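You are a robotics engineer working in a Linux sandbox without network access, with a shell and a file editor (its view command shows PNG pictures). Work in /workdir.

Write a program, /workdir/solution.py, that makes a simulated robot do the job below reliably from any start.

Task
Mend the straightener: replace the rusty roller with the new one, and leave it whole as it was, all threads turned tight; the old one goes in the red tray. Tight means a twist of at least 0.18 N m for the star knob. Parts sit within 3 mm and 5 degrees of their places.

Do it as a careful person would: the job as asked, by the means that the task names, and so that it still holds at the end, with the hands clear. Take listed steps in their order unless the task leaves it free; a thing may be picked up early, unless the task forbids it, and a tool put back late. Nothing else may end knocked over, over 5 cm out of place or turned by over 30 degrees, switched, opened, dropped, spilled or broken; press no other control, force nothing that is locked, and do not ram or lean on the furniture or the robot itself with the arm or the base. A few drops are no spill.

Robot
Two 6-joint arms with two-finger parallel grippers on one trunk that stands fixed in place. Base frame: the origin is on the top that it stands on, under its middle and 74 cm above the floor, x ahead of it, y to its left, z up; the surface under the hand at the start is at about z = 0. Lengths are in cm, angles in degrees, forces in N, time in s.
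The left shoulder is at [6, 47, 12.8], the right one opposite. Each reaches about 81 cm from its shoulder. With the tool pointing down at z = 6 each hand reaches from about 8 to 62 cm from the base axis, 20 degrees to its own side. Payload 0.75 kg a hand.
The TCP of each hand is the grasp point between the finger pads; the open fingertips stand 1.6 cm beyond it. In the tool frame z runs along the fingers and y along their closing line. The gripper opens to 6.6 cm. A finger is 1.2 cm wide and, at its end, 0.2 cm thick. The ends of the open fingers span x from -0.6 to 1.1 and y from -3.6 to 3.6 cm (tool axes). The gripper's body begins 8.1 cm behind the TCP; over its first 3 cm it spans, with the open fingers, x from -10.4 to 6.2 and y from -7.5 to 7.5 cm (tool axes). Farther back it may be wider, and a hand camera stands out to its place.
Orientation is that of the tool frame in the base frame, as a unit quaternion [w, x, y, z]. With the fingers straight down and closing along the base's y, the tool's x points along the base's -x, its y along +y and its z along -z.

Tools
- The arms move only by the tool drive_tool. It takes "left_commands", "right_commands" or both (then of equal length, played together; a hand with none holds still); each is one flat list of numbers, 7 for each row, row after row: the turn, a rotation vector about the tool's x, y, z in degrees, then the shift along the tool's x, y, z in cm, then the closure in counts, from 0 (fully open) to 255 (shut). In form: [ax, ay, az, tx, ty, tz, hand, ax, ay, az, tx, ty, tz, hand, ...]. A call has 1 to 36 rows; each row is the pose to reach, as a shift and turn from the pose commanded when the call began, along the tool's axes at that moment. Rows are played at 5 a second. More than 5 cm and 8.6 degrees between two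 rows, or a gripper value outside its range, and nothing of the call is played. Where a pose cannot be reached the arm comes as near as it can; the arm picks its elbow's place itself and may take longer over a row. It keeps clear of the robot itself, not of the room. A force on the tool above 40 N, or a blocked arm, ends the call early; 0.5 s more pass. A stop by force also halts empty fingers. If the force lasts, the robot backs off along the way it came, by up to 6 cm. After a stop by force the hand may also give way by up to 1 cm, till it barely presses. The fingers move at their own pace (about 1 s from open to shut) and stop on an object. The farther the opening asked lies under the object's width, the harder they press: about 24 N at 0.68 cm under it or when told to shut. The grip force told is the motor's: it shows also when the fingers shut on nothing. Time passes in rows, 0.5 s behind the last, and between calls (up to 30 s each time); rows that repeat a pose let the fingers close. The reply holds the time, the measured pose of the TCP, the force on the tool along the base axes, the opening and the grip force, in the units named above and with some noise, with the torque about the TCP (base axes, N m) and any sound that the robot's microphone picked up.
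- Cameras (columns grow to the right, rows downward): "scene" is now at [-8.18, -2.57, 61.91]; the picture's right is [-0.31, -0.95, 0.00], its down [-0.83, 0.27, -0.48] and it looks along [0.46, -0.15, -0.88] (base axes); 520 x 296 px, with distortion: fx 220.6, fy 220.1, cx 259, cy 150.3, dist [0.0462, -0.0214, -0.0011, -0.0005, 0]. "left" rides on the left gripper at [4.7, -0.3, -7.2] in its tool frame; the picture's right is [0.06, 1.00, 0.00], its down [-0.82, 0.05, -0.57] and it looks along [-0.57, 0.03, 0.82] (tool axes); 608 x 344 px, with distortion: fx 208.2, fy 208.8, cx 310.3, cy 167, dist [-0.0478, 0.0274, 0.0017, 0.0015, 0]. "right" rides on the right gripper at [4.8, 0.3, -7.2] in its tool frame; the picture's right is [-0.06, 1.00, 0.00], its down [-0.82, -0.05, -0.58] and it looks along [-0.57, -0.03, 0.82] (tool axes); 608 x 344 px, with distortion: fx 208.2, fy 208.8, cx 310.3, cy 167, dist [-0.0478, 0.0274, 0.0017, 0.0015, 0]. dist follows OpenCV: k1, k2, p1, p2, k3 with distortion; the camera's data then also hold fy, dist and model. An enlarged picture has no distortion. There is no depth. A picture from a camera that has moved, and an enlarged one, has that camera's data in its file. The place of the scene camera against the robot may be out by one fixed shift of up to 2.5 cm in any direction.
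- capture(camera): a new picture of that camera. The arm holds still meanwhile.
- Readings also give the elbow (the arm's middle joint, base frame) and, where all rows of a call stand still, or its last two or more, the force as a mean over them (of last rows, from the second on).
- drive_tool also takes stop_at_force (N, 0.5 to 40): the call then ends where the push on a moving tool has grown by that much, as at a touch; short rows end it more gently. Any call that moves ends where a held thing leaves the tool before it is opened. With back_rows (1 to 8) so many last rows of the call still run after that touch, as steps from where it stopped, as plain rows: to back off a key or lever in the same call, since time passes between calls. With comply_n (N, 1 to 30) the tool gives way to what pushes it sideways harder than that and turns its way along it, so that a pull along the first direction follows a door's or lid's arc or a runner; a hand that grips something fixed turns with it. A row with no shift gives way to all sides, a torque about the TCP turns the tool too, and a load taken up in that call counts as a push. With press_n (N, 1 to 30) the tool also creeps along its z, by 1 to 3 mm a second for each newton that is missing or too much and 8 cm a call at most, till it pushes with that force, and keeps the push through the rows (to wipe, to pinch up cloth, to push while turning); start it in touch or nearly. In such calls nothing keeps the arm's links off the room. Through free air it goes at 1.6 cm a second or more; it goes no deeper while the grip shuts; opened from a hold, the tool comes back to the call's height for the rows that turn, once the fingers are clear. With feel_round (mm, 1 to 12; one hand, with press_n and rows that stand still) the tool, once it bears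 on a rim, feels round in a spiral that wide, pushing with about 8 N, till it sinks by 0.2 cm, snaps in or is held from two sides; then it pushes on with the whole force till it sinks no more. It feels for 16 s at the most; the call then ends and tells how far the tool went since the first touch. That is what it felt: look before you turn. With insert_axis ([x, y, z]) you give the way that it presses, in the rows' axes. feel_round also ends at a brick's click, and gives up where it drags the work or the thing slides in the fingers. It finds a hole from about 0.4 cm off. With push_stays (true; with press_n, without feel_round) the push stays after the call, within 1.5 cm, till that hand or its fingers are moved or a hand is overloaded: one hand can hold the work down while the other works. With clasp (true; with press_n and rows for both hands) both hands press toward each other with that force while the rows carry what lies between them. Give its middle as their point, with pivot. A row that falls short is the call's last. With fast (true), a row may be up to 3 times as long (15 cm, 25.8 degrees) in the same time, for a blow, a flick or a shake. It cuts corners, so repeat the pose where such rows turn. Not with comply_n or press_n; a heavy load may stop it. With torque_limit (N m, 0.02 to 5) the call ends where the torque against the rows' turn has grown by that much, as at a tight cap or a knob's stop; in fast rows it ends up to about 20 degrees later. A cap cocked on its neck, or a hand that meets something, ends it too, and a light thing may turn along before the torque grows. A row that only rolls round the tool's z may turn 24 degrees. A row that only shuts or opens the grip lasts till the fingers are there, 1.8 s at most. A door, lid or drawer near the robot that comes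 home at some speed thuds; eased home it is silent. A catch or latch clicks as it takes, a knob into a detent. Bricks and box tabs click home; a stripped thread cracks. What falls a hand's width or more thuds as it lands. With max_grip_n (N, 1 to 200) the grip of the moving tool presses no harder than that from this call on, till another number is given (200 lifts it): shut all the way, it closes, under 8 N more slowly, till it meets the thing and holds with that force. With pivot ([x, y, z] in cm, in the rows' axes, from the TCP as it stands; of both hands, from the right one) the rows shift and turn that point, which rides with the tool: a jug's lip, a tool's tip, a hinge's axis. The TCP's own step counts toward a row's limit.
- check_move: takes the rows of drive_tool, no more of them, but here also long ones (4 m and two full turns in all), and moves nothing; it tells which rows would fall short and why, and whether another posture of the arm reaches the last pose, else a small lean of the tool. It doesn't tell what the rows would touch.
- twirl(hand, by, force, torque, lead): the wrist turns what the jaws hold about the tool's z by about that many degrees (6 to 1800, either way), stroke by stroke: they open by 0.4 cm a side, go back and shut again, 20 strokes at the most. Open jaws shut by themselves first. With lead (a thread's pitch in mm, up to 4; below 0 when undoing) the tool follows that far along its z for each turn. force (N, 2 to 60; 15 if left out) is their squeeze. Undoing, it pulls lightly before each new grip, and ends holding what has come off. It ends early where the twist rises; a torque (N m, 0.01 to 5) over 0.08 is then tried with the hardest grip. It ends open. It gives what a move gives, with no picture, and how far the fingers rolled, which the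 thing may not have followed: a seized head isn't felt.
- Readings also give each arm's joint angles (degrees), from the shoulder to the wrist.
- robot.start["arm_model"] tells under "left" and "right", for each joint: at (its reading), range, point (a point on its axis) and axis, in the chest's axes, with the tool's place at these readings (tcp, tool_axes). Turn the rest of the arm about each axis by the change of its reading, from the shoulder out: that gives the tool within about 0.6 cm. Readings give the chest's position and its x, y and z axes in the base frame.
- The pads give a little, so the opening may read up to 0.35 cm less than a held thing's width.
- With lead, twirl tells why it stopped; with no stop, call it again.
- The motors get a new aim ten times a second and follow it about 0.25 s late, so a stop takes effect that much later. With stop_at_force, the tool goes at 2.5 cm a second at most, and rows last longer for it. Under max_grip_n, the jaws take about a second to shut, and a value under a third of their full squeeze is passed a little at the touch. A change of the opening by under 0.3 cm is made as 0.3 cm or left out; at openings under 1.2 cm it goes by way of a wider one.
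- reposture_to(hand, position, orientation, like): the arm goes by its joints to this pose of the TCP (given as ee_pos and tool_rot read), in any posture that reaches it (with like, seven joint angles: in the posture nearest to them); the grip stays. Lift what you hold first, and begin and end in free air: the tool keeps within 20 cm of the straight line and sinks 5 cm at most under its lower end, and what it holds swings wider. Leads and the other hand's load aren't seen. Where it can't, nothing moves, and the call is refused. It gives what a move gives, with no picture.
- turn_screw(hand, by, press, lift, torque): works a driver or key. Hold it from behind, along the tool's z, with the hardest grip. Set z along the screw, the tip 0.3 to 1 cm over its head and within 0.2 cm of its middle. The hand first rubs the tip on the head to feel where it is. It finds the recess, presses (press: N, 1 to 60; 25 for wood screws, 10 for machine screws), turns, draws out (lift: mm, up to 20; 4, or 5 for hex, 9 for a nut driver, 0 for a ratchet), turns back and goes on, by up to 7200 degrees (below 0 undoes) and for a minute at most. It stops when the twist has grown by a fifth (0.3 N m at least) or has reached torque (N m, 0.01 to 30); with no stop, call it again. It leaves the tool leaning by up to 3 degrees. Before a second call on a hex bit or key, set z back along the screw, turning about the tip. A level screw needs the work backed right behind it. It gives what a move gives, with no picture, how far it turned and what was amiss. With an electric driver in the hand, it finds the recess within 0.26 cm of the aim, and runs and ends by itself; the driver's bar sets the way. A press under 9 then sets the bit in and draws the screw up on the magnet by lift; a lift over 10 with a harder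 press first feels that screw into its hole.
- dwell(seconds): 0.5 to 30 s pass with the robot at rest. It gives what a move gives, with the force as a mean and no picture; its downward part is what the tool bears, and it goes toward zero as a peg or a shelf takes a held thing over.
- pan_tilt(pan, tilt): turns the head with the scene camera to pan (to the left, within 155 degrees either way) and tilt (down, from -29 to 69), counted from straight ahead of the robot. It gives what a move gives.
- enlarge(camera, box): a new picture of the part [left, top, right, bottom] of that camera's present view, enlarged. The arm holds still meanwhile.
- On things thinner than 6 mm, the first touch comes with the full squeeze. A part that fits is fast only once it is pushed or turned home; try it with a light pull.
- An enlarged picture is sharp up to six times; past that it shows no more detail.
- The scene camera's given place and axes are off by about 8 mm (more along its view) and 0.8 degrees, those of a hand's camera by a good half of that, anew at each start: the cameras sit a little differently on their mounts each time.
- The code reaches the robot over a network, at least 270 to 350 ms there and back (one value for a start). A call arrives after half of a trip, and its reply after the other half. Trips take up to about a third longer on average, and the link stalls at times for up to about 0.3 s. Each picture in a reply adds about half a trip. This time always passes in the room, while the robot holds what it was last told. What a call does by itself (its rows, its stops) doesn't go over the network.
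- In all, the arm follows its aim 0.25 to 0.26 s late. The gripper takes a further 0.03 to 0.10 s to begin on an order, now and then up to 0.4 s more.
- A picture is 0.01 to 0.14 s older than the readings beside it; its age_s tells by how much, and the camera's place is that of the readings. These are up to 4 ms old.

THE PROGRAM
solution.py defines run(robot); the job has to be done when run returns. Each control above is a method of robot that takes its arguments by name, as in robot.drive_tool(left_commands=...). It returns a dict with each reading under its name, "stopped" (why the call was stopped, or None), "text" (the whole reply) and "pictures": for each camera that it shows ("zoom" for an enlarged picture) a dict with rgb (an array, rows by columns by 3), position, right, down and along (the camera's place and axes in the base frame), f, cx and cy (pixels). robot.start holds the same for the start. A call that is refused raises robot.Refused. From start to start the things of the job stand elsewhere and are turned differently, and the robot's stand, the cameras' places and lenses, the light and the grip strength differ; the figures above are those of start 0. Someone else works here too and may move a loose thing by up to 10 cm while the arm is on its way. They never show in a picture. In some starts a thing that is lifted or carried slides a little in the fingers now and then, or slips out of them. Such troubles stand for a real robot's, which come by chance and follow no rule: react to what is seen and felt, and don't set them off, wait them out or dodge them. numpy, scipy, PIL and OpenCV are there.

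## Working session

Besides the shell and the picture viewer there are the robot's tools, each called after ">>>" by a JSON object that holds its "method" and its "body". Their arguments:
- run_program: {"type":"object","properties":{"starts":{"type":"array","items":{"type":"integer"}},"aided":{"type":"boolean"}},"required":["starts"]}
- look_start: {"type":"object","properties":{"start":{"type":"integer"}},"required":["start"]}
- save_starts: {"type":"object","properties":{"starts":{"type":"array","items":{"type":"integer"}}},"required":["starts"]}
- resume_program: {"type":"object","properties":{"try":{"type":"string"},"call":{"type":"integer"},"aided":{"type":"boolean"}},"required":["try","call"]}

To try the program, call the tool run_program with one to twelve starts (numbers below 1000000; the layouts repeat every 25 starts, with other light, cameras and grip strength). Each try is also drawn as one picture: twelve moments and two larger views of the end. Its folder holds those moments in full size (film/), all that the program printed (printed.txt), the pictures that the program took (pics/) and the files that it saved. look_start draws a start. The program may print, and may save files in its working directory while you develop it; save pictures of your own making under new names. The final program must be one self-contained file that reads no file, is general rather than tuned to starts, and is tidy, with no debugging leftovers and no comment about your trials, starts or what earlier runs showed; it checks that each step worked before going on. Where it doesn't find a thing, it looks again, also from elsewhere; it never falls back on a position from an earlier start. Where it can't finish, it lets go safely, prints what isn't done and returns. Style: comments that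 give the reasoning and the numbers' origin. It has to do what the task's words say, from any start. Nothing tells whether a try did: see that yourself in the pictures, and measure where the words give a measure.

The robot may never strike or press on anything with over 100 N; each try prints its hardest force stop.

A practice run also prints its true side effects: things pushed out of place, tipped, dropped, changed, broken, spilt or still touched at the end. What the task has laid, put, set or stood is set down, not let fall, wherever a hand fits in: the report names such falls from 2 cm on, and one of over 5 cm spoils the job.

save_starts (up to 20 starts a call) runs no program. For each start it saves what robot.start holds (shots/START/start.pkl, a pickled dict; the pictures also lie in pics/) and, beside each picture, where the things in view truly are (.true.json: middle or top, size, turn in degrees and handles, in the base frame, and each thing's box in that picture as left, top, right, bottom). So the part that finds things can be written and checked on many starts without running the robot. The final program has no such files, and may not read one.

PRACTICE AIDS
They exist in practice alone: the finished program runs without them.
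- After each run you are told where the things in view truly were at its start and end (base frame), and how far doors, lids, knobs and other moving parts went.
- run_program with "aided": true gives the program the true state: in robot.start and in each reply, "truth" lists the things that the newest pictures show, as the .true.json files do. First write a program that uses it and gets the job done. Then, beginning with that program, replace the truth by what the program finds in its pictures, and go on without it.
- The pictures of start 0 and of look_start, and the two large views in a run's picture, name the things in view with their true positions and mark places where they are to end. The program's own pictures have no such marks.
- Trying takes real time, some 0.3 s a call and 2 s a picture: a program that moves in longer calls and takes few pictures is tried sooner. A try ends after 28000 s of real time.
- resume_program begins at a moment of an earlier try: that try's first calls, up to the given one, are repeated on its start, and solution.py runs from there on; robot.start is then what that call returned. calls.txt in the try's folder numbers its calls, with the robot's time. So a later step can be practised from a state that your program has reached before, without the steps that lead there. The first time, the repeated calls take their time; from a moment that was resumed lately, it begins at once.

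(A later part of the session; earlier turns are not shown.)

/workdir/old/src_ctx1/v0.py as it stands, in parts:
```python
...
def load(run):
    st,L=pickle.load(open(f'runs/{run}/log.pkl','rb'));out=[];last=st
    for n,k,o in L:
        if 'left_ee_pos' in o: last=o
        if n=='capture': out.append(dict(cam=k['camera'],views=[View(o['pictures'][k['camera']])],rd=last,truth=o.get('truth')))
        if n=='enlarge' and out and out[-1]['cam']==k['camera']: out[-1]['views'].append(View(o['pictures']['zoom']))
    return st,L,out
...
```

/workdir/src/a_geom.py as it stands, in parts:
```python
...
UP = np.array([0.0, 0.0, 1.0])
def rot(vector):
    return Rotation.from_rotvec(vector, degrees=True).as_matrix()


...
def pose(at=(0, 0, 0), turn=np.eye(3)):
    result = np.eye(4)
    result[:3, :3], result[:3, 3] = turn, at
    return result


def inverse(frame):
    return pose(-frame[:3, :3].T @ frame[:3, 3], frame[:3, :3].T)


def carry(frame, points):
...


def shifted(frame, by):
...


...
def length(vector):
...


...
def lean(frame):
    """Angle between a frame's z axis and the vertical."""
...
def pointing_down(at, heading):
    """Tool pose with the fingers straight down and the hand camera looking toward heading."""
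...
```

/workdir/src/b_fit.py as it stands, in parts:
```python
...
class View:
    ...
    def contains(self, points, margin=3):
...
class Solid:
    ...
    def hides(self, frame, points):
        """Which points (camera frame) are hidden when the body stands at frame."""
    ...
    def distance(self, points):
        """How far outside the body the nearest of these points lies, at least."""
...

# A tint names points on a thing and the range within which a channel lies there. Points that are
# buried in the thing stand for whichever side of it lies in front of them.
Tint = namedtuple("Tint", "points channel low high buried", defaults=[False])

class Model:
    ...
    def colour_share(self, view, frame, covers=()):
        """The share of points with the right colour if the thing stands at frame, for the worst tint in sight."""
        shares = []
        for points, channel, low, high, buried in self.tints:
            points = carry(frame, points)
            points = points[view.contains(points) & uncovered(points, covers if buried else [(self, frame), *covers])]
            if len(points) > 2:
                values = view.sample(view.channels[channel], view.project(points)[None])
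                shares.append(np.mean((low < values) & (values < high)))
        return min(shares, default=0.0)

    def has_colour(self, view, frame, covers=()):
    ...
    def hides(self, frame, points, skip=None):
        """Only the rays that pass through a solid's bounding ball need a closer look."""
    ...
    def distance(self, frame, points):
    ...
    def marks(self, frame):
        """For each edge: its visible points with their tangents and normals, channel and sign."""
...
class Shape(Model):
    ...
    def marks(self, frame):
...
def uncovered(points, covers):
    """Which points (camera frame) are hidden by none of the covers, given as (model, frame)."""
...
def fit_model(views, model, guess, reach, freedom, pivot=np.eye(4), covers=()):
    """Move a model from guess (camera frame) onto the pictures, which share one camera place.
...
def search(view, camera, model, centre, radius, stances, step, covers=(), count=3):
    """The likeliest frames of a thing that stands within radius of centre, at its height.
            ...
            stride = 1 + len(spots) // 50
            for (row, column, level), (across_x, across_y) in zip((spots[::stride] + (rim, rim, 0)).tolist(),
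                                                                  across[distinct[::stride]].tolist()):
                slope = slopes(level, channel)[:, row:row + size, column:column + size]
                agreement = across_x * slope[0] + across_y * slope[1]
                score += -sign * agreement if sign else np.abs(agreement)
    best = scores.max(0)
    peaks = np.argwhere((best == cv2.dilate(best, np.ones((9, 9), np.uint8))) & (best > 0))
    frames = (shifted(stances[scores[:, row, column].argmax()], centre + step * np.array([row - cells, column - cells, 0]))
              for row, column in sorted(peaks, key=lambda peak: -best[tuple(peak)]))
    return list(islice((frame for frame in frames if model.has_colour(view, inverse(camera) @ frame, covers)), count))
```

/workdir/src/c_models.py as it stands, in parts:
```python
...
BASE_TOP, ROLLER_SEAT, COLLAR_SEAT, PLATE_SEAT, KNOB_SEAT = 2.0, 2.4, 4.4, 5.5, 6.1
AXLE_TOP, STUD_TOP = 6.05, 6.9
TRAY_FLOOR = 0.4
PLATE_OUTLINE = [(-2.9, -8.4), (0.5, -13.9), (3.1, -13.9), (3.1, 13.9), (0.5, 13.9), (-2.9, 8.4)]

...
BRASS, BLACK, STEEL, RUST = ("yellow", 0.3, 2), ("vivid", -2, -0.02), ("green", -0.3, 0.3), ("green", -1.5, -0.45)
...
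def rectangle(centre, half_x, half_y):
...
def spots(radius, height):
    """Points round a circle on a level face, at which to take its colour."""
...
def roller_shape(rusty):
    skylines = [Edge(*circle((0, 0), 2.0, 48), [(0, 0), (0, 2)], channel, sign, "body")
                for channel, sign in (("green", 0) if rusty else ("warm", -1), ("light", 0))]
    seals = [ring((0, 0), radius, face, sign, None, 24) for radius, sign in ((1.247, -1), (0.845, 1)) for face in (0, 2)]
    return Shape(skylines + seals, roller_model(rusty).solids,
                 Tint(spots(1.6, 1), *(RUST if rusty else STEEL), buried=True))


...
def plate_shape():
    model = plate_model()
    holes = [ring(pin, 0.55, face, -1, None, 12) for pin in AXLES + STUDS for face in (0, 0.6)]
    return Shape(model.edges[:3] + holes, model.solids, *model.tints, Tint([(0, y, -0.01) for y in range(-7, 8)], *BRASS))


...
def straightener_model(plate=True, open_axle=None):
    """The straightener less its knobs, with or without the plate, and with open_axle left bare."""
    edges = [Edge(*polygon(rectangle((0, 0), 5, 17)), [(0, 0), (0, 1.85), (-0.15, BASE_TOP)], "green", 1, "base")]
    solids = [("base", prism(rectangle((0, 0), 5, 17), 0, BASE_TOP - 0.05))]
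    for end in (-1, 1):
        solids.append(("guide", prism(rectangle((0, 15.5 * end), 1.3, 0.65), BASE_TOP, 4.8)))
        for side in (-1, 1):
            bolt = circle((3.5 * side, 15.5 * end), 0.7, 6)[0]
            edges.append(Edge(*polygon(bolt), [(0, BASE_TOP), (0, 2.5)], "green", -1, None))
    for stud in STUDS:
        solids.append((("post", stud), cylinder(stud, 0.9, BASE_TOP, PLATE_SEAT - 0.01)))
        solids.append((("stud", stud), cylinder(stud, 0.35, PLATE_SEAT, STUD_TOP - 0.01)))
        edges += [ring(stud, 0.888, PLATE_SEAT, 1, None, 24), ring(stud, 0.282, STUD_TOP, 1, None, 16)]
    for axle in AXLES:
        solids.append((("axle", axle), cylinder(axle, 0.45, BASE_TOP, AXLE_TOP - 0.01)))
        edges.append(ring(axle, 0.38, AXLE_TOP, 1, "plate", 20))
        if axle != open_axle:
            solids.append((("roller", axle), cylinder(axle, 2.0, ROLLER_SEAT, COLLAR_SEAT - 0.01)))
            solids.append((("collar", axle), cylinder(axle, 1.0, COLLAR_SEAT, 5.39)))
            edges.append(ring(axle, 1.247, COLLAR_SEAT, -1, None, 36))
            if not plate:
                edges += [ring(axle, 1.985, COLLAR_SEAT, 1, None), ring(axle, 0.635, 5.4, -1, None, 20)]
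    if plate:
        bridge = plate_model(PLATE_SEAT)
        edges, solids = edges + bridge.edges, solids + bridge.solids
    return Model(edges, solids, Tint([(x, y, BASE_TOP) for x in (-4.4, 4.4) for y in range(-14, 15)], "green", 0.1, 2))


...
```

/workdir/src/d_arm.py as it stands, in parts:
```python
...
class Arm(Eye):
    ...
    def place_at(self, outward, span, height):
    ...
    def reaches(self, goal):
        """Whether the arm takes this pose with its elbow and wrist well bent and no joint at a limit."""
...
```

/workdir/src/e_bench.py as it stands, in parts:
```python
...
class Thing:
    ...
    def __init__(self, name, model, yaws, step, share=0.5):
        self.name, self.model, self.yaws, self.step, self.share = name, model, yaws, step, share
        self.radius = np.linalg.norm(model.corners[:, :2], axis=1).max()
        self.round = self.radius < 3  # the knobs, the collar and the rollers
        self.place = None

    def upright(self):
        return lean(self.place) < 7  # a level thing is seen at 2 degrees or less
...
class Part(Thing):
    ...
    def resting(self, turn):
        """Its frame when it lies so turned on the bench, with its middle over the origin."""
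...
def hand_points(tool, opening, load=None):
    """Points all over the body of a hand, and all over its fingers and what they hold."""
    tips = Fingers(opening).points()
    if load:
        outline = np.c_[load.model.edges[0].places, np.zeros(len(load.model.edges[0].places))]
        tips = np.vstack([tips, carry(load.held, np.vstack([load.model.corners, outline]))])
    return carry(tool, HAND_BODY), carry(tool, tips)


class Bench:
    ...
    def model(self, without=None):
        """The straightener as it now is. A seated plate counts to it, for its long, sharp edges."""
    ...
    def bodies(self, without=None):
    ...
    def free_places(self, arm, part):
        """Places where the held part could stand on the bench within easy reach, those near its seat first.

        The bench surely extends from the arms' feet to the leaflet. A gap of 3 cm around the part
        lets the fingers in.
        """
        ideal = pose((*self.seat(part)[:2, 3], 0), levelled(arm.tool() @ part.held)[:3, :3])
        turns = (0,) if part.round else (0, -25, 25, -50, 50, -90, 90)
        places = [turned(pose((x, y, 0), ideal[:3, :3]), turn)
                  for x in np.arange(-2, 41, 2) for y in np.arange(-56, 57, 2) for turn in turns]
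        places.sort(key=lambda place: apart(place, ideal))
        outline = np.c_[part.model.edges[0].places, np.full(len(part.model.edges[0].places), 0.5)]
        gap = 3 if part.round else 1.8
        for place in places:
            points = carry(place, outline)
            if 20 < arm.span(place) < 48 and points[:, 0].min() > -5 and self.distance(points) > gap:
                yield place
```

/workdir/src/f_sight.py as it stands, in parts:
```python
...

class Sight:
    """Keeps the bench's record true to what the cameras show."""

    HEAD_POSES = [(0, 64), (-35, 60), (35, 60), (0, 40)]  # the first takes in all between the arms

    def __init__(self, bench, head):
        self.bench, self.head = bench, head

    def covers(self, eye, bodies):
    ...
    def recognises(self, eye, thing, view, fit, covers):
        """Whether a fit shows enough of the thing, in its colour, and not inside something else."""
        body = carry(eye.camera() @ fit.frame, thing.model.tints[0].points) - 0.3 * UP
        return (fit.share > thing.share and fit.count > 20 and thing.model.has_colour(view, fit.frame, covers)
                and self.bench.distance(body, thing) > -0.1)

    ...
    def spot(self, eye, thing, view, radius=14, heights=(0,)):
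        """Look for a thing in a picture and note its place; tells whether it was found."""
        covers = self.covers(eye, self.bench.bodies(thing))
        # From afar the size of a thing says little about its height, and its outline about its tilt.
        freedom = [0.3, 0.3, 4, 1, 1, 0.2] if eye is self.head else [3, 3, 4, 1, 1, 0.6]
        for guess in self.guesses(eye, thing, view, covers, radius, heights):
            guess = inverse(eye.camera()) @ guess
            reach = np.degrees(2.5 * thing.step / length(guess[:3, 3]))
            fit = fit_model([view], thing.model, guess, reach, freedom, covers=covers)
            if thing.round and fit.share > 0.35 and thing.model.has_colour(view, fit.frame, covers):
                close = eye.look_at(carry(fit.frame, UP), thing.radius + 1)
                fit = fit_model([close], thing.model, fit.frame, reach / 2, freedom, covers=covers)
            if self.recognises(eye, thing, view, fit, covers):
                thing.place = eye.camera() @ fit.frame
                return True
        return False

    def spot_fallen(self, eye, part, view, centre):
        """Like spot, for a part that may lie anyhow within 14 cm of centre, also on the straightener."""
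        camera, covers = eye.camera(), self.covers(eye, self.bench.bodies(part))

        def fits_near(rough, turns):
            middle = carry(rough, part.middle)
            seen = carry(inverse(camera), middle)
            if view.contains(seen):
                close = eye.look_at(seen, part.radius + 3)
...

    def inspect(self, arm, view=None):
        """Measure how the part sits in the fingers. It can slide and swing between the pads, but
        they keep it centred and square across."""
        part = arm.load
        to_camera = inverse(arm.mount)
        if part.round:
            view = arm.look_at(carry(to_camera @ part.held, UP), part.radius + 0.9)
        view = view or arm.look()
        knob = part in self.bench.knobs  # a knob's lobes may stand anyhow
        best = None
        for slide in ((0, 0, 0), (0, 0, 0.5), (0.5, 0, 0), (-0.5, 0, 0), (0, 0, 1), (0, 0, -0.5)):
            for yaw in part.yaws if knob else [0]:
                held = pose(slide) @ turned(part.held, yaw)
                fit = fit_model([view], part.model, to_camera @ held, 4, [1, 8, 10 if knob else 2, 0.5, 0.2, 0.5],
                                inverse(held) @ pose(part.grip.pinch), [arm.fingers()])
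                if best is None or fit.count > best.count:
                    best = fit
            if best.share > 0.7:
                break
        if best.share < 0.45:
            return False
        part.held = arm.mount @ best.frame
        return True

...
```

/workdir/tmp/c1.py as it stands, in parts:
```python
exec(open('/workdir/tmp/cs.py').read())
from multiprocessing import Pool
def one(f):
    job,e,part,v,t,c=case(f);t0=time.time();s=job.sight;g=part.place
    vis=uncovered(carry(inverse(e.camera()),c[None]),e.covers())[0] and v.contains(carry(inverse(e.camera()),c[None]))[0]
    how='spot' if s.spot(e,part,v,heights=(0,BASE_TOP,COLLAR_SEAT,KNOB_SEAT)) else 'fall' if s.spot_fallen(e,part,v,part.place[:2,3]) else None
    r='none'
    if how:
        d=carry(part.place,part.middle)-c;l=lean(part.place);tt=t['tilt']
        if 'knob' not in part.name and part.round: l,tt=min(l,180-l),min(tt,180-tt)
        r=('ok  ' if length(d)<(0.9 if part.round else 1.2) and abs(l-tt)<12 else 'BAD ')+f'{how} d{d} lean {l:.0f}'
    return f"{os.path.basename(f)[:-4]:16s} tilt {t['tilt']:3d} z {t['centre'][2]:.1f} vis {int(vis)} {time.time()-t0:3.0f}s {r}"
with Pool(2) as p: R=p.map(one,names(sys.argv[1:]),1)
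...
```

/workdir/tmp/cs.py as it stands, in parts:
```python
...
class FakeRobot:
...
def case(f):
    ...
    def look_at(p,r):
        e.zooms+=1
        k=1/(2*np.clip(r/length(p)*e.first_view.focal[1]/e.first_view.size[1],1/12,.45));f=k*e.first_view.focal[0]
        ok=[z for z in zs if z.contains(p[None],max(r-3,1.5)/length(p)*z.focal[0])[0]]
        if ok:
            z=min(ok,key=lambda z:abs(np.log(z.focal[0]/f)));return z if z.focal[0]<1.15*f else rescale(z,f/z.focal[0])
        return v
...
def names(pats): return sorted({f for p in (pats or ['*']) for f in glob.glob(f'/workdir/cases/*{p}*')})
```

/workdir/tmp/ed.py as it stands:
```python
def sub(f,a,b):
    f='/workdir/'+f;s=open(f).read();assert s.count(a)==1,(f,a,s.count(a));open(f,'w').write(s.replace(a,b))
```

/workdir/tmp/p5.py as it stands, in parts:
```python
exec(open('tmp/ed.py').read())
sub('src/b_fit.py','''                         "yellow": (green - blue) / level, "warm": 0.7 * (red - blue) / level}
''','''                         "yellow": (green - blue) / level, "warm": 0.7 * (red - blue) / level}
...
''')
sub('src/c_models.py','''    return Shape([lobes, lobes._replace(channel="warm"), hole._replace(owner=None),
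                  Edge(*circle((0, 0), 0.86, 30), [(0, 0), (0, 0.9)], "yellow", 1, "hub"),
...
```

View /workdir/tmp/o.png

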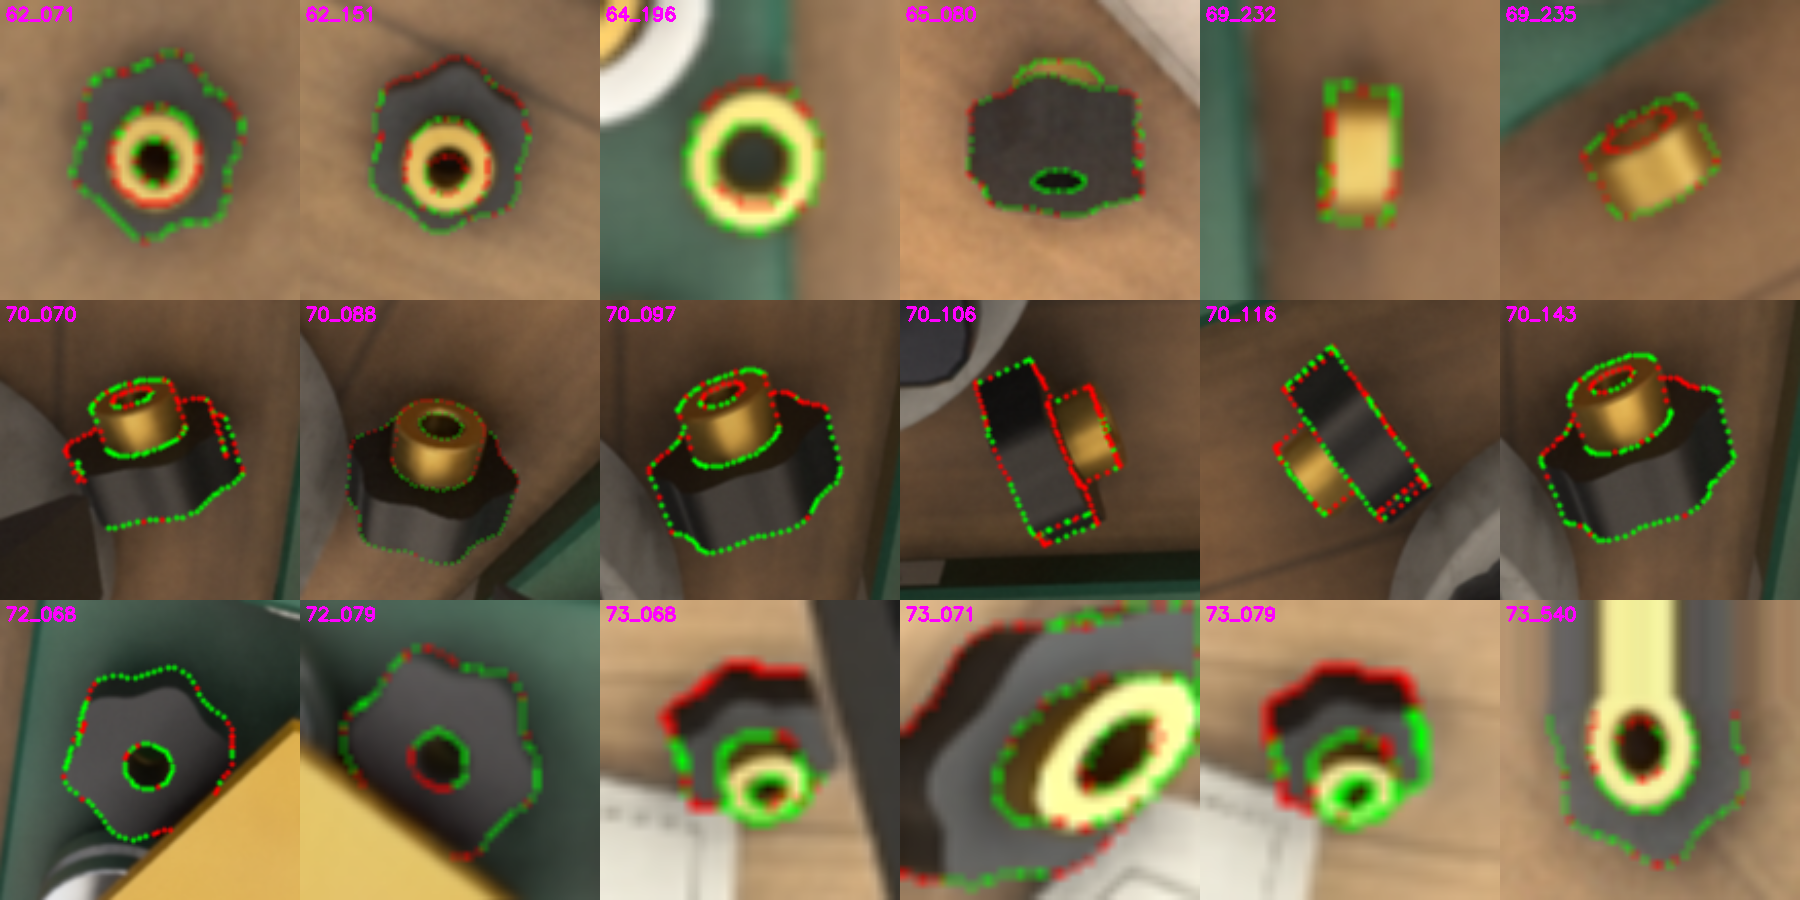

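```bash
cd /workdir; export OMP_NUM_THREADS=1 OPENBLAS_NUM_THREADS=1; cat > tmp/p6.py <<'EOF'
exec(open('tmp/ed.py').read())
sub('src/b_fit.py','''# A tint names points on a thing and the range within which a channel lies there. Points that are
# buried in the thing stand for whichever side of it lies in front of them.
Tint = namedtuple("Tint", "points channel low high buried", defaults=[False])''','''# A tint names points on a thing and the range within which a channel lies there. Points that are
# buried in the solid of an owner stand for whichever side of it lies in front of them.
Tint = namedtuple("Tint", "points channel low high owner", defaults=[None])''')
sub('src/b_fit.py','''        for points, channel, low, high, buried in self.tints:
            points = carry(frame, points)
            points = points[view.contains(points) & uncovered(points, covers if buried else [(self, frame), *covers])]''','''        for points, channel, low, high, owner in self.tints:
            points = carry(frame, points)
            points = points[view.contains(points) & uncovered(points, covers) & ~self.hides(frame, points, owner)]''')
s=open('src/c_models.py').read().replace('buried=True','"body"');open('src/c_models.py','w').write(s)
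s=open('src/f_sight.py').read()
a=s.index('    def spot_fallen');b=s.index('    def inspect')
s=s[:a]+'''    def grounded(self, eye, part, place):
        """The place of a fallen part, or None where it would float or lie inside something. The
        size of a small part tells its distance poorly, so it is moved along the line of sight
        onto the bench or the straightener's base."""
        bench = self.bench
        corners, middle = carry(place, part.shape.corners), carry(place, part.middle)
        gap = corners[:, 2].min()
        if gap > 1 and (np.abs(carry(inverse(bench.straightener), middle)[:2]) < BASE_HALF).all():
            gap -= BASE_TOP
        if part.round and abs(gap) < 1.5:
            ray = middle - eye.camera()[:3, 3]
            place = shifted(place, -ray * gap / ray[2])
        elif gap < -2.5 or part.round and (gap < 0 or bench.distance(corners, part) > 0.6):
            return None
        return place if bench.distance(carry(place, [part.middle]), part) > 0.2 else None

    def spot_fallen(self, eye, part, view, centre):
        """Like spot, for a part that may lie anyhow within 14 cm of centre, also on the straightener."""
        camera, covers = eye.camera(), self.covers(eye, self.bench.bodies(part))

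        def finds_near(rough, turns):
            """Fits with their places, and the share of their edges that fit, hidden ones counted too."""
            middle = carry(rough, part.middle)
            seen = carry(inverse(camera), middle)
            if view.contains(seen):
                close = eye.look_at(seen, part.radius + 5)
                for turn in turns:
                    fit = fit_model([close], part.shape, inverse(camera) @ pose(middle - turn @ part.middle, turn),
                                    np.degrees(3.5 * part.step / length(seen)), [20, 20, 20, 1, 1, 1], pose(part.middle), covers)
                    place = self.grounded(eye, part, camera @ fit.frame)
                    if place is not None and part.shape.has_colour(close, fit.frame, covers):
                        yield Find(fit, place, fit.count / sum(len(marks[0]) for marks in part.shape.marks(fit.frame)))

        finds = [find for find in finds_near(part.place, [part.place[:3, :3]] * part.fallen) if find.fit.share > 0.5]
        stances = [part.resting(turn) for turn in part.turns]
        for height in (0, BASE_TOP, KNOB_SEAT) if not finds else ():
            for rough in search(view, camera, part.shape, np.r_[centre, height], 14, stances, part.step, covers, 2):
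                turns = [turn for turn in part.turns if part.round or abs(turn[:, 1] @ rough[:3, 1]) > 0.999]
                finds += [find for find in finds_near(rough, turns) if find.whole > 0.2]  # a glimpse will not do
            if any(find.whole > 0.6 for find in finds):
                break
        self.debug = finds
        if finds:
            part.place, part.fallen = max(finds, key=lambda find: find.fit.count * find.fit.share).place, True
        return bool(finds)

'''+s[b:]
s=s.replace('''class Sight:''','''Find = namedtuple("Find", "fit place whole")


class Sight:''')
open('src/f_sight.py','w').write(s)
sub('src/f_sight.py','''        body = carry(eye.camera() @ fit.frame, thing.model.tints[0].points) - 0.3 * UP
''','''        body = carry(eye.camera() @ fit.frame, np.vstack([thing.model.tints[0].points - 0.3 * UP, 0.8 * thing.outline + 0.5 * UP]))
''')
sub('src/f_sight.py','''                thing.place = eye.camera() @ fit.frame
''','''                thing.place, thing.fallen = eye.camera() @ fit.frame, False
''')
sub('src/e_bench.py','''        self.round = self.radius < 3  # the knobs, the collar and the rollers
        self.place = None
''','''        self.round = self.radius < 3  # the knobs, the collar and the rollers
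        self.outline = np.insert(model.edges[0].places, 2, 0, axis=1)
        self.place, self.fallen = None, False
''')
sub('src/e_bench.py','''        outline = np.c_[load.model.edges[0].places, np.zeros(len(load.model.edges[0].places))]
        tips = np.vstack([tips, carry(load.held, np.vstack([load.model.corners, outline]))])''','''        tips = np.vstack([tips, carry(load.held, np.vstack([load.model.corners, load.outline]))])''')
sub('src/e_bench.py','''        outline = np.c_[part.model.edges[0].places, np.full(len(part.model.edges[0].places), 0.5)]
''','')
sub('src/e_bench.py','''            points = carry(place, outline)''','''            points = carry(place, part.outline + 0.5 * UP)''')
sub('src/c_models.py','''AXLE_TOP, STUD_TOP = 6.05, 6.9
''','''AXLE_TOP, STUD_TOP = 6.05, 6.9
BASE_HALF = (5, 17)
''')
s=open('src/c_models.py').read().replace('rectangle((0, 0), 5, 17)','rectangle((0, 0), *BASE_HALF)');open('src/c_models.py','w').write(s)
sub('tmp/cs.py','max(r-3,1.5)/length(p)','(2.0 if r<12 else r-8)/length(p)')
sub('tmp/c1.py','''    return f"{os''','''        if how=='fall':
            good=[x for x in s.debug if length(carry(x.place,part.middle)-c)<1.5];bad=[x for x in s.debug if length(carry(x.place,part.middle)-c)>3]
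            for L in (good,bad):
                x=max(L,key=lambda x:x.fit.count*x.fit.share,default=None);r+=' | '+(f'n{x.fit.count} s{x.fit.share:.2f} w{x.whole:.2f}' if x else '-')
    return f"{os''')
EOF
python3 tmp/p6.py; cp neg/* cases/; time python3 tmp/c1.py >/dev/null; cat tmp/c1.out | grep -v 'ok  spot' | sed 's/  */ /g'; grep -c 'ok  spot' tmp/c1.out tmp/c1.base
```

```text
62_071_knob tilt 180 z 1.1 vis 1 6s ok fall d[0.07 0.13 0.21] lean 171 | n203 s0.76 w0.76 | -
62_074_knob tilt 180 z 1.1 vis 1 6s ok fall d[ 0.22 -0.08 -0.02] lean 179 | n176 s0.66 w0.66 | -
62_148_knob tilt 180 z 1.1 vis 1 4s ok fall d[ 0.07 -0.11 0.2 ] lean 171 | n194 s0.72 w0.80 | -
62_151_knob tilt 180 z 1.1 vis 1 4s BAD fall d[-0.08 -0.06 0.46] lean 160 | n185 s0.63 w0.63 | -
62_278_roller tilt 41 z 2.0 vis 1 3s ok fall d[-0.07 0.05 0.11] lean 42 | n129 s0.72 w0.70 | -
62_281_roller tilt 41 z 2.0 vis 1 4s ok fall d[-0.03 0.09 0.1 ] lean 41 | n131 s0.71 w0.71 | -
64_229_roller tilt 15 z 6.5 vis 1 8s BAD fall d[ 0.05 1.19 -2.63] lean 29 | n51 s0.28 w0.28 | -
64_232_roller tilt 15 z 6.5 vis 1 9s BAD fall d[ 0.25 1.38 -2.65] lean 27 | n54 s0.29 w0.29 | n62 s0.36 w0.34
65_077_knob tilt 44 z 1.3 vis 1 4s ok fall d[0.24 0.01 0.06] lean 45 | n196 s0.83 w0.83 | -
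65_080_knob tilt 44 z 1.3 vis 1 6s ok fall d[0.41 0.05 0.06] lean 46 | n220 s0.90 w0.90 | -
65_146_knob tilt 1 z 10.2 vis 1 3s none
65_149_knob tilt 1 z 10.2 vis 1 4s BAD fall d[ 2.59 -6.97 -9.05] lean 177 | - | n210 s0.78 w0.78
66_076_knob tilt 2 z 10.3 vis 1 9s BAD fall d[-11.68 -4.34 -2.88] lean 96 | - | n46 s0.23 w0.20
66_079_knob tilt 2 z 10.3 vis 1 12s BAD fall d[-14.53 0.97 -2.83] lean 53 | - | n76 s0.34 w0.34
67_066_knob tilt 1 z 9.7 vis 1 17s BAD fall d[-13.63 1.01 -2.31] lean 8 | - | n65 s0.28 w0.28
67_069_knob tilt 1 z 9.7 vis 1 13s BAD fall d[-13.88 0.69 -2.38] lean 56 | - | n58 s0.26 w0.26
68_065_knob tilt 1 z 9.9 vis 1 14s BAD fall d[18.3 6.89 -8.74] lean 176 | - | n108 s0.71 w0.45
68_068_knob tilt 1 z 9.9 vis 1 15s BAD fall d[18.3 6.88 -8.76] lean 177 | - | n106 s0.69 w0.45
69_156_knob tilt 180 z 1.1 vis 1 5s BAD fall d[ 0.07 -0.12 0.32] lean 166 | n183 s0.68 w0.63 | -
69_159_knob tilt 180 z 1.1 vis 1 4s ok fall d[ 0.26 -0.09 0.01] lean 178 | n188 s0.70 w0.70 | -
69_232_collar tilt 90 z 1.0 vis 1 3s ok fall d[-0.11 -0.04 0.1 ] lean 88 | n62 s0.70 w0.67 | -
69_235_collar tilt 90 z 1.0 vis 1 3s ok fall d[-0.05 0.03 0.1 ] lean 90 | n76 s0.66 w0.66 | -
69_259_roller tilt 90 z 2.0 vis 1 3s ok fall d[0.05 0.06 0.07] lean 90 | n124 s0.67 w0.67 | -
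69_262_roller tilt 90 z 2.0 vis 1 6s ok fall d[0.09 0.03 0.08] lean 90 | n72 s0.56 w0.56 | -
70_068_knob tilt 90 z 1.8 vis 0 18s BAD fall d[10.2 6.04 1.6 ] lean 51 | - | n75 s0.44 w0.30
70_070_knob tilt 90 z 1.8 vis 1 15s ok fall d[-0.1 0.15 -0.11] lean 91 | n140 s0.61 w0.53 | n53 s0.45 w0.22
70_079_knob tilt 90 z 1.8 vis 1 19s ok fall d[-0.21 0.08 -0.12] lean 92 | n108 s0.61 w0.49 | n76 s0.37 w0.29
70_088_knob tilt 90 z 1.8 vis 1 7s ok fall d[-0.07 -0.59 -0.12] lean 91 | n156 s0.72 w0.72 | -
70_097_knob tilt 90 z 1.8 vis 1 6s ok fall d[-0.26 -0.01 -0.1 ] lean 92 | n159 s0.73 w0.73 | -
70_106_knob tilt 90 z 1.8 vis 1 19s ok fall d[-0.11 0.1 -0.12] lean 84 | n80 s0.33 w0.33 | n53 s0.25 w0.23
70_116_knob tilt 90 z 1.8 vis 1 20s ok fall d[ 0.05 0.38 -0.06] lean 94 | n130 s0.57 w0.57 | n70 s0.36 w0.29
70_134_knob tilt 90 z 1.8 vis 1 7s ok fall d[-0.04 0.09 -0.1 ] lean 92 | n139 s0.64 w0.64 | -
70_143_knob tilt 90 z 1.8 vis 1 7s ok fall d[-0.45 0.23 -0.1 ] lean 93 | n157 s0.72 w0.72 | n50 s0.43 w0.22
70_150_knob tilt 90 z 1.8 vis 1 18s ok fall d[ 0.05 0.13 -0.12] lean 91 | n136 s0.57 w0.57 | n81 s0.38 w0.42
70_285_knob tilt 90 z 1.8 vis 0 3s none
71_166_plate tilt 12 z 7.8 vis 0 24s ok fall d[-0.13 -0.08 0.14] lean 14 | n154 s0.58 w0.34 | n149 s0.35 w0.36
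71_168_plate tilt 12 z 7.8 vis 0 22s ok fall d[-0.2 0.09 0.24] lean 13 | n115 s0.65 w0.25 | -
71_175_plate tilt 12 z 7.8 vis 1 24s BAD fall d[ 0.4 -0.09 -1.63] lean 168 | n237 s0.70 w0.52 | n144 s0.42 w0.36
72_065_knob tilt 0 z 3.1 vis 1 13s ok fall d[-0.06 0.04 -0.03] lean 1 | n169 s0.81 w0.76 | -
72_068_knob tilt 0 z 3.1 vis 1 18s ok fall d[ 0.02 0.1 -0.02] lean 2 | n121 s0.59 w0.55 | n62 s0.28 w0.28
72_079_knob tilt 0 z 3.1 vis 1 6s ok fall d[ 0.03 0.21 -0.04] lean 1 | n148 s0.72 w0.67 | -
72_088_knob tilt 0 z 3.1 vis 1 18s ok fall d[ 0.13 -0.14 -0.02] lean 2 | n116 s0.78 w0.52 | n62 s0.26 w0.26
73_068_knob tilt 180 z 1.1 vis 1 12s BAD fall d[-21.49 -20.04 7.43] lean 90 | - | n59 s0.36 w0.28
73_071_knob tilt 180 z 1.1 vis 1 16s BAD fall d[-30.83 -11.29 0.3 ] lean 52 | - | n55 s0.46 w0.24
73_079_knob tilt 180 z 1.1 vis 1 4s none
73_088_knob tilt 180 z 1.1 vis 0 16s BAD fall d[-29.83 -13.56 6.49] lean 44 | - | n57 s0.22 w0.22
73_117_knob tilt 180 z 1.1 vis 1 14s BAD fall d[-0.98 -0.49 0.05] lean 176 | n130 s0.55 w0.55 | n84 s0.33 w0.39
73_126_knob tilt 180 z 1.1 vis 1 7s BAD fall d[-0.98 -0.49 0.05] lean 176 | n160 s0.67 w0.67 | -
73_129_knob tilt 180 z 1.1 vis 1 7s BAD fall d[-0.97 -0.39 0.05] lean 177 | n159 s0.67 w0.67 | -
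73_133_knob tilt 180 z 1.1 vis 1 16s ok fall d[-0.39 -0.73 0.06] lean 176 | n113 s0.61 w0.47 | -
73_156_knob tilt 90 z 1.8 vis 1 18s ok fall d[ 0.04 0.11 -0.1 ] lean 91 | n140 s0.58 w0.58 | n48 s0.41 w0.24
73_165_knob tilt 90 z 1.8 vis 1 12s BAD fall d[ 1. 1. -0.12] lean 89 | n188 s0.85 w0.85 | -
73_267_plate tilt 1 z 6.7 vis 0 24s ok fall d[-0.1 -0.05 0.01] lean 1 | n171 s0.70 w0.37 | n122 s0.35 w0.30
73_333_roller tilt 90 z 2.0 vis 1 3s ok fall d[-0.01 -0.02 0.04] lean 90 | n126 s0.68 w0.68 | -
73_335_roller tilt 90 z 2.0 vis 0 4s none
73_337_roller tilt 90 z 2.0 vis 0 7s none
73_343_roller tilt 90 z 2.0 vis 1 2s ok fall d[ 0.03 -0.04 0.07] lean 90 | n144 s0.78 w0.78 | -
73_347_roller tilt 90 z 2.0 vis 1 3s ok fall d[0.16 0.25 0.07] lean 90 | n140 s0.76 w0.76 | -
73_512_knob tilt 44 z 1.3 vis 0 17s ok fall d[-0.03 -0.1 0.06] lean 45 | n94 s0.79 w0.34 | -
73_514_knob tilt 44 z 1.3 vis 1 4s ok fall d[-0.14 -0.14 0.06] lean 45 | n200 s0.73 w0.73 | -
73_522_knob tilt 44 z 1.3 vis 1 20s BAD fall d[-8.05 1.44 2.64] lean 128 | - | n98 s0.47 w0.46
73_538_knob tilt 180 z 1.1 vis 1 19s ok fall d[ 0.04 -0.16 0.07] lean 176 | n156 s0.75 w0.58 | n51 s0.45 w0.23
73_540_knob tilt 180 z 1.1 vis 1 10s ok fall d[ 0.06 -0.1 0.06] lean 176 | n148 s0.81 w0.51 | -
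73_551_knob tilt 180 z 1.1 vis 1 22s ok fall d[ 0.34 -0.61 0.07] lean 176 | n127 s0.64 w0.54 | n70 s0.33 w0.34
73_564_knob tilt 90 z 1.7 vis 1 7s ok fall d[ 0.16 -0.22 0.01] lean 92 | n140 s0.58 w0.65 | -
73_570_knob tilt 90 z 1.7 vis 1 7s ok fall d[ 0.01 -0.24 -0.02] lean 90 | n146 s0.61 w0.61 | -
tmp/c1.out:29
tmp/c1.base:29
real	6m9.439s
user	11m59.198s
sys	0m1.511s
```

```bash
cd /workdir; export OMP_NUM_THREADS=1 OPENBLAS_NUM_THREADS=1; grep -E '64_229|64_232|73_522|73_165' tmp/c1.base; Z=5 python3 tmp/c3.py 64_229 64_232 73_522 73_079 73_165 70_106 2>&1 | grep -v -i warn; python3 - <<'EOF'
exec(open('/workdir/tmp/cs.py').read())
for f in names(['73_079','73_522','64_229']):
    job,e,part,v,t,c=case(f);print(f,part.place[:3,3],c)
EOF
```

```text
64_229_roller    tilt  15 z 6.5 vis 1   8s ok  fall d[-0.04  0.   -0.02] lean 15
64_232_roller    tilt  15 z 6.5 vis 1   9s ok  fall d[-0.03  0.03  0.  ] lean 15
73_165_knob      tilt  90 z 1.8 vis 1  17s BAD fall d[ 0.3  -0.39  1.41] lean 89
73_522_knob      tilt  44 z 1.3 vis 1   1s ok  fall d[-0.07 -0.01 -0.14] lean 45
64_229_roller  tilt  15 zoom 2.2 d[-0.04  0.   -0.04] lean 15 n 147 share 0.80 whole 0.80 col 0.69 dist 0.4 rank [0, 0, 0]
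64_232_roller  tilt  15 zoom 1.9 d[-0.04  0.03  0.03] lean 15 n 139 share 0.76 whole 0.76 col 0.69 dist 0.5 rank [0, 0, 0]
70_106_knob    tilt  90 zoom 2.9 d[-0.33  0.14  0.76] lean 83 n 96 share 0.39 whole 0.39 col 1.00 dist 2.6 rank [0, None, None]
73_079_knob    tilt 180 zoom 4.1 d[ 0.2   0.3  -0.13] lean 180 n 165 share 0.62 whole 0.62 col 1.00 dist 2.0 rank [None, None, None]
73_165_knob    tilt  90 zoom 1.6 d[-0.01 -0.19  0.16] lean 86 n 58 share 0.24 whole 0.24 col 0.00 dist 7.1 rank [0, 0, None]
73_522_knob    tilt  44 zoom 1.6 d[-0.09 -0.01 -0.19] lean 44 n 165 share 0.74 whole 0.74 col 1.00 dist 5.4 rank [None, None, None]
/workdir/cases/64_229_roller.pkl [13.42 -3.87  0.  ] [11.85 -9.54  6.5 ]
/workdir/cases/73_079_knob.pkl [18.83  1.6   0.  ] [36.39 11.46  1.1 ]
/workdir/cases/73_522_knob.pkl [ 25.8  -17.07   0.4 ] [ 26.53 -17.26   1.3 ]
```

View /workdir/tmp/o.png

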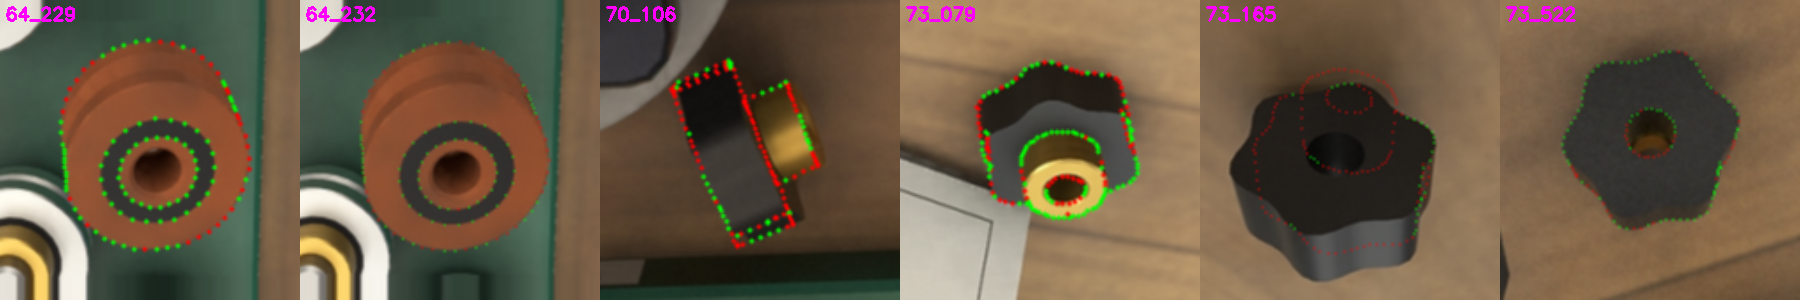

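```bash
cd /workdir; export OMP_NUM_THREADS=1 OPENBLAS_NUM_THREADS=1; cat > tmp/p7.py <<'EOF'
exec(open('tmp/ed.py').read())
s=open('src/b_fit.py').read()
a=s.index('    frames = (shifted(stances[scores')
s=s[:a]+'''    hits = []
    for row, column in sorted(peaks, key=lambda peak: -best[tuple(peak)])[:150]:
        frames = (shifted(stances[k], centre + step * np.array([row - cells, column - cells, 0]))
                  for k in np.argsort(-scores[:, row, column])[:5])
        hits += islice((frame for frame in frames if model.has_colour(view, inverse(camera) @ frame, covers)), 1)
        if len(hits) == count:
            break
    return hits


'''
open('src/b_fit.py','w').write(s)
sub('src/c_models.py','''Tint(spots(1.6, 1), *(RUST''','''Tint(spots(1.8, 1), *(RUST''')
sub('src/c_models.py','''*model.tints, Tint([(0, y, -0.01) for y in range(-7, 8)], *BRASS))''','''*model.tints,
                 Tint([(0, y / 2, -0.01) for y in range(-4, 5)], *BRASS))''')
s=open('src/f_sight.py').read()
a=s.index('    def grounded');b=s.index('    def spot_fallen')
s=s[:a]+'''    def grounded(self, eye, part, place):
        """The place of a fallen part, or None where it would float or lie inside something.

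        The outline of a small part tells little about its distance, and from above about its lean.
        So it is laid flat if it is nearly so and leans on nothing, and is moved along the line of
        sight onto the bench or the straightener's base.
        """
        bench, middle = self.bench, carry(place, part.middle)
        if part.round and abs(place[2, 2]) > 0.92 and bench.distance(carry(place, part.outline + part.middle), part) > 0.3:
            place = shifted(pose(turn=rot(np.degrees(np.cross(place[:3, 2], UP * np.sign(place[2, 2])))))
                            @ shifted(place, -middle), middle)
        corners = carry(place, [*part.shape.corners, part.middle])
        gap = corners[:, 2].min()
        if gap > 1 and (np.abs(carry(inverse(bench.straightener), middle)[:2]) < BASE_HALF).all():
            gap -= BASE_TOP
        if part.round and abs(gap) < 1.5:
            ray = middle - eye.camera()[:3, 3]
            place = shifted(place, -ray * gap / ray[2])
        elif gap < -2.5 or part.round and (gap < 0 or bench.distance(corners, part) > 0.6):
            return None
        return place if bench.distance(carry(place, [part.middle]), part) > 0.2 else None

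'''+s[b:]
open('src/f_sight.py','w').write(s)
sub('src/f_sight.py','''                    if place is not None and part.shape''','''                    if fit.share > 0.52 and place is not None and part.shape''')
sub('src/f_sight.py','''        finds = [find for find in finds_near(part.place, [part.place[:3, :3]] * part.fallen) if find.fit.share > 0.5]
''','''        finds = list(finds_near(part.place, [part.place[:3, :3]])) if part.fallen else []
''')
sub('src/f_sight.py','find.whole > 0.2]','find.whole > 0.24]')
EOF
python3 tmp/p7.py; rm cases/73_165* cases/65_149* cases/68_06* cases/73_0[678]*;  time python3 tmp/c1.py; grep -E 'roller|plate|collar' tmp/c1.out | grep 'ok  fall' | sed 's/  */ /g'
```

```text
64_229_roller    tilt  15 z 6.5 vis 1   9s BAD fall d[-0.04 -0.   -0.02] lean 0 | n148 s0.80 w0.80 | -
64_232_roller    tilt  15 z 6.5 vis 1   9s BAD fall d[-0.03  0.03 -0.01] lean 0 | n148 s0.80 w0.80 | -
65_146_knob      tilt   1 z 10.2 vis 1  12s none
66_076_knob      tilt   2 z 10.3 vis 1  16s none
66_079_knob      tilt   2 z 10.3 vis 1  14s none
67_066_knob      tilt   1 z 9.7 vis 1  18s none
67_069_knob      tilt   1 z 9.7 vis 1  16s none
70_068_knob      tilt  90 z 1.8 vis 0  19s none
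70_106_knob      tilt  90 z 1.8 vis 1  17s none
70_285_knob      tilt  90 z 1.8 vis 0   3s none
72_079_knob      tilt   0 z 3.1 vis 1  17s none
72_088_knob      tilt   0 z 3.1 vis 1  16s none
73_117_knob      tilt 180 z 1.1 vis 1  15s BAD fall d[-0.86 -0.54 -0.05] lean 180 | n130 s0.55 w0.55 | -
73_126_knob      tilt 180 z 1.1 vis 1   7s BAD fall d[-0.89 -0.6  -0.05] lean 180 | n160 s0.67 w0.67 | -
73_129_knob      tilt 180 z 1.1 vis 1   7s BAD fall d[-0.89 -0.49 -0.05] lean 180 | n159 s0.67 w0.67 | -
73_335_roller    tilt  90 z 2.0 vis 0   6s none
73_337_roller    tilt  90 z 2.0 vis 0   6s none
73_522_knob      tilt  44 z 1.3 vis 1   6s BAD fall d[ 0.28 -0.19 -0.25] lean 0 | n125 s0.56 w0.63 | -
87 ok 69 bad 6
62_278_roller tilt 41 z 2.0 vis 1 3s ok fall d[-0.07 0.05 0.11] lean 42 | n129 s0.72 w0.70 | -
62_281_roller tilt 41 z 2.0 vis 1 4s ok fall d[-0.03 0.09 0.1 ] lean 41 | n131 s0.71 w0.71 | -
69_232_collar tilt 90 z 1.0 vis 1 3s ok fall d[-0.11 -0.04 0.1 ] lean 88 | n62 s0.70 w0.67 | -
69_235_collar tilt 90 z 1.0 vis 1 3s ok fall d[-0.05 0.03 0.1 ] lean 90 | n76 s0.66 w0.66 | -
69_259_roller tilt 90 z 2.0 vis 1 3s ok fall d[0.05 0.06 0.07] lean 90 | n124 s0.67 w0.67 | -
69_262_roller tilt 90 z 2.0 vis 1 7s ok fall d[0.13 0. 0.03] lean 90 | n69 s0.54 w0.54 | -
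71_166_plate tilt 12 z 7.8 vis 0 24s ok fall d[-0.13 -0.08 0.14] lean 14 | n154 s0.58 w0.34 | -
71_175_plate tilt 12 z 7.8 vis 1 24s ok fall d[-0.17 0.02 -0.18] lean 8 | n237 s0.70 w0.52 | -
73_267_plate tilt 1 z 6.7 vis 0 23s ok fall d[-0.1 -0.05 0.01] lean 1 | n171 s0.70 w0.37 | -
73_333_roller tilt 90 z 2.0 vis 1 3s ok fall d[-0.01 -0.02 0.04] lean 90 | n126 s0.68 w0.68 | -
73_343_roller tilt 90 z 2.0 vis 1 3s ok fall d[ 0.03 -0.04 0.07] lean 90 | n144 s0.78 w0.78 | -
73_347_roller tilt 90 z 2.0 vis 1 3s ok fall d[0.16 0.25 0.07] lean 90 | n140 s0.76 w0.76 | -
real	5m27.262s
user	10m37.363s
sys	0m1.264s
```

```bash
cd /workdir; export OMP_NUM_THREADS=1 OPENBLAS_NUM_THREADS=1; cat > tmp/p8.py <<'EOF'
exec(open('tmp/ed.py').read())
s=open('src/f_sight.py').read()
a=s.index('    def grounded');b=s.index('    def spot_fallen')
s=s[:a]+'''    def grounded(self, eye, part, place):
        """The place of a fallen part, or None where it would float or lie inside something.

        The outline of a small part tells little about its distance, and from above about its lean.
        So it is moved along the line of sight onto the bench or the straightener's base, and is
        laid flat there if it is nearly so and leans on nothing.
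        """
        bench, middle = self.bench, carry(place, part.middle)
        corners = carry(place, [*part.shape.corners, part.middle])
        lowest = corners[:, 2].min()
        floor = BASE_TOP if lowest > 1 and (np.abs(carry(inverse(bench.straightener), middle)[:2]) < BASE_HALF).all() else 0
        if part.round and abs(lowest - floor) < 1.5:
            turn, ray = place[:3, :3], middle - eye.camera()[:3, 3]
            if abs(turn[2, 2]) > 0.94 and bench.distance(carry(place, part.outline + part.middle), part) > 0.3:
                turn = rot(np.degrees(np.cross(turn[:, 2], UP * np.sign(turn[2, 2])))) @ turn
            middle = middle + ray * (floor + carry(part.resting(turn), part.middle)[2] - middle[2]) / ray[2]
            place = pose(middle - turn @ part.middle, turn)
        elif lowest < floor - 1.5 or part.round and bench.distance(corners, part) > 0.6:
            return None
        return place if bench.distance([middle], part) > 0.2 else None

'''+s[b:]
open('src/f_sight.py','w').write(s)
sub('src/f_sight.py','part.step, covers, 2):','part.step, covers):')
EOF
python3 tmp/p8.py; time python3 tmp/c1.py 72_ 64_22 64_23 73_522 70_1 62_151 69_156 71_
```

```text
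62_151_knob      tilt 180 z 1.1 vis 1   6s BAD fall d[-0.08 -0.06  0.46] lean 160 | n185 s0.63 w0.63 | -
70_106_knob      tilt  90 z 1.8 vis 1  23s none
73_522_knob      tilt  44 z 1.3 vis 1   9s BAD fall d[ 0.28 -0.19 -0.25] lean 0 | n125 s0.56 w0.63 | -
18 ok 15 bad 2
real	2m20.407s
user	4m33.262s
sys	0m1.467s
```

```bash
cd /workdir; export OMP_NUM_THREADS=1 OPENBLAS_NUM_THREADS=1; python3 - <<'EOF'
exec(open('/workdir/tmp/cs.py').read())
job,e,part,v,t,c=case(names(['73_522'])[0]);a=job.arms[0]
for z in (2,8,12):
  for sl in (0,20,30):
    print(z,sl,max(s for s in range(20,80) if a.reaches(pointing_down(a.place_at(40,s,z),40)@pose(turn=rot([0,-sl,0]))) or s==20), max(s for s in range(20,80) if a.reaches(pointing_down(a.place_at(40,s,z),40)@pose(turn=rot([0,sl,0]))) or s==20))
EOF
grep -v '^ ' runs/016_start73/trace.txt | sed -n '/DROP rusty/,/=====/p' | grep -E 'DROP|release|any_grasp|clasp' | cut -c1-160
```

```text
2 0 56 56
2 20 63 50
2 30 67 47
8 0 55 55
8 20 62 49
8 30 66 46
12 0 54 54
12 20 61 47
12 30 64 45
[329 772s]  DROP rusty roller at [14.07 -3.99 11.11]
[344 814s] any_grasp right rusty roller [ 6.04 -9.08  2.49] lean 25 grip 0
[344 814s] any_grasp right rusty roller [ 6.04 -9.08  2.49] lean 25 grip 0
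[355 847s] clasp rusty roller [ 6.26 -8.55  2.83] h-3.5 lean[19.89 12.77] F[ 1.7 -2.2  0.2] M[ 0.07  0.09 -0.02] w3.84
[363 881s]  release rusty roller at [ -2.47 -10.02   1.23] r[-10.27  28.21  41.4 ]
[365 881s] any_grasp right rusty roller [ -4.23 -10.66   2.62] lean 5 grip 0
[365 881s] any_grasp right rusty roller [ -4.23 -10.66   2.62] lean 5 grip 0
[375 899s] clasp rusty roller [ -4.36 -11.21   2.46] h-134.9 lean[3.6 3.5] F[ 0.5  0.4 -0.1] M[ 0.   -0.01  0.04] w3.95
[385 926s]  release rusty roller at [26.01 -9.92 -0.02] r[   0.11    0.21 -165.15]
[403 965s] clasp rusty roller [26.48 -9.93  2.3 ] h-105.0 lean[ -4.88 -19.18] F[-1.7  4.3 -0.4] M[-0.12 -0.02 -0.03] w3.88
[412 984s]  release rusty roller at [15.53 20.51  0.79] r[ -1.36   0.19 106.05]
```

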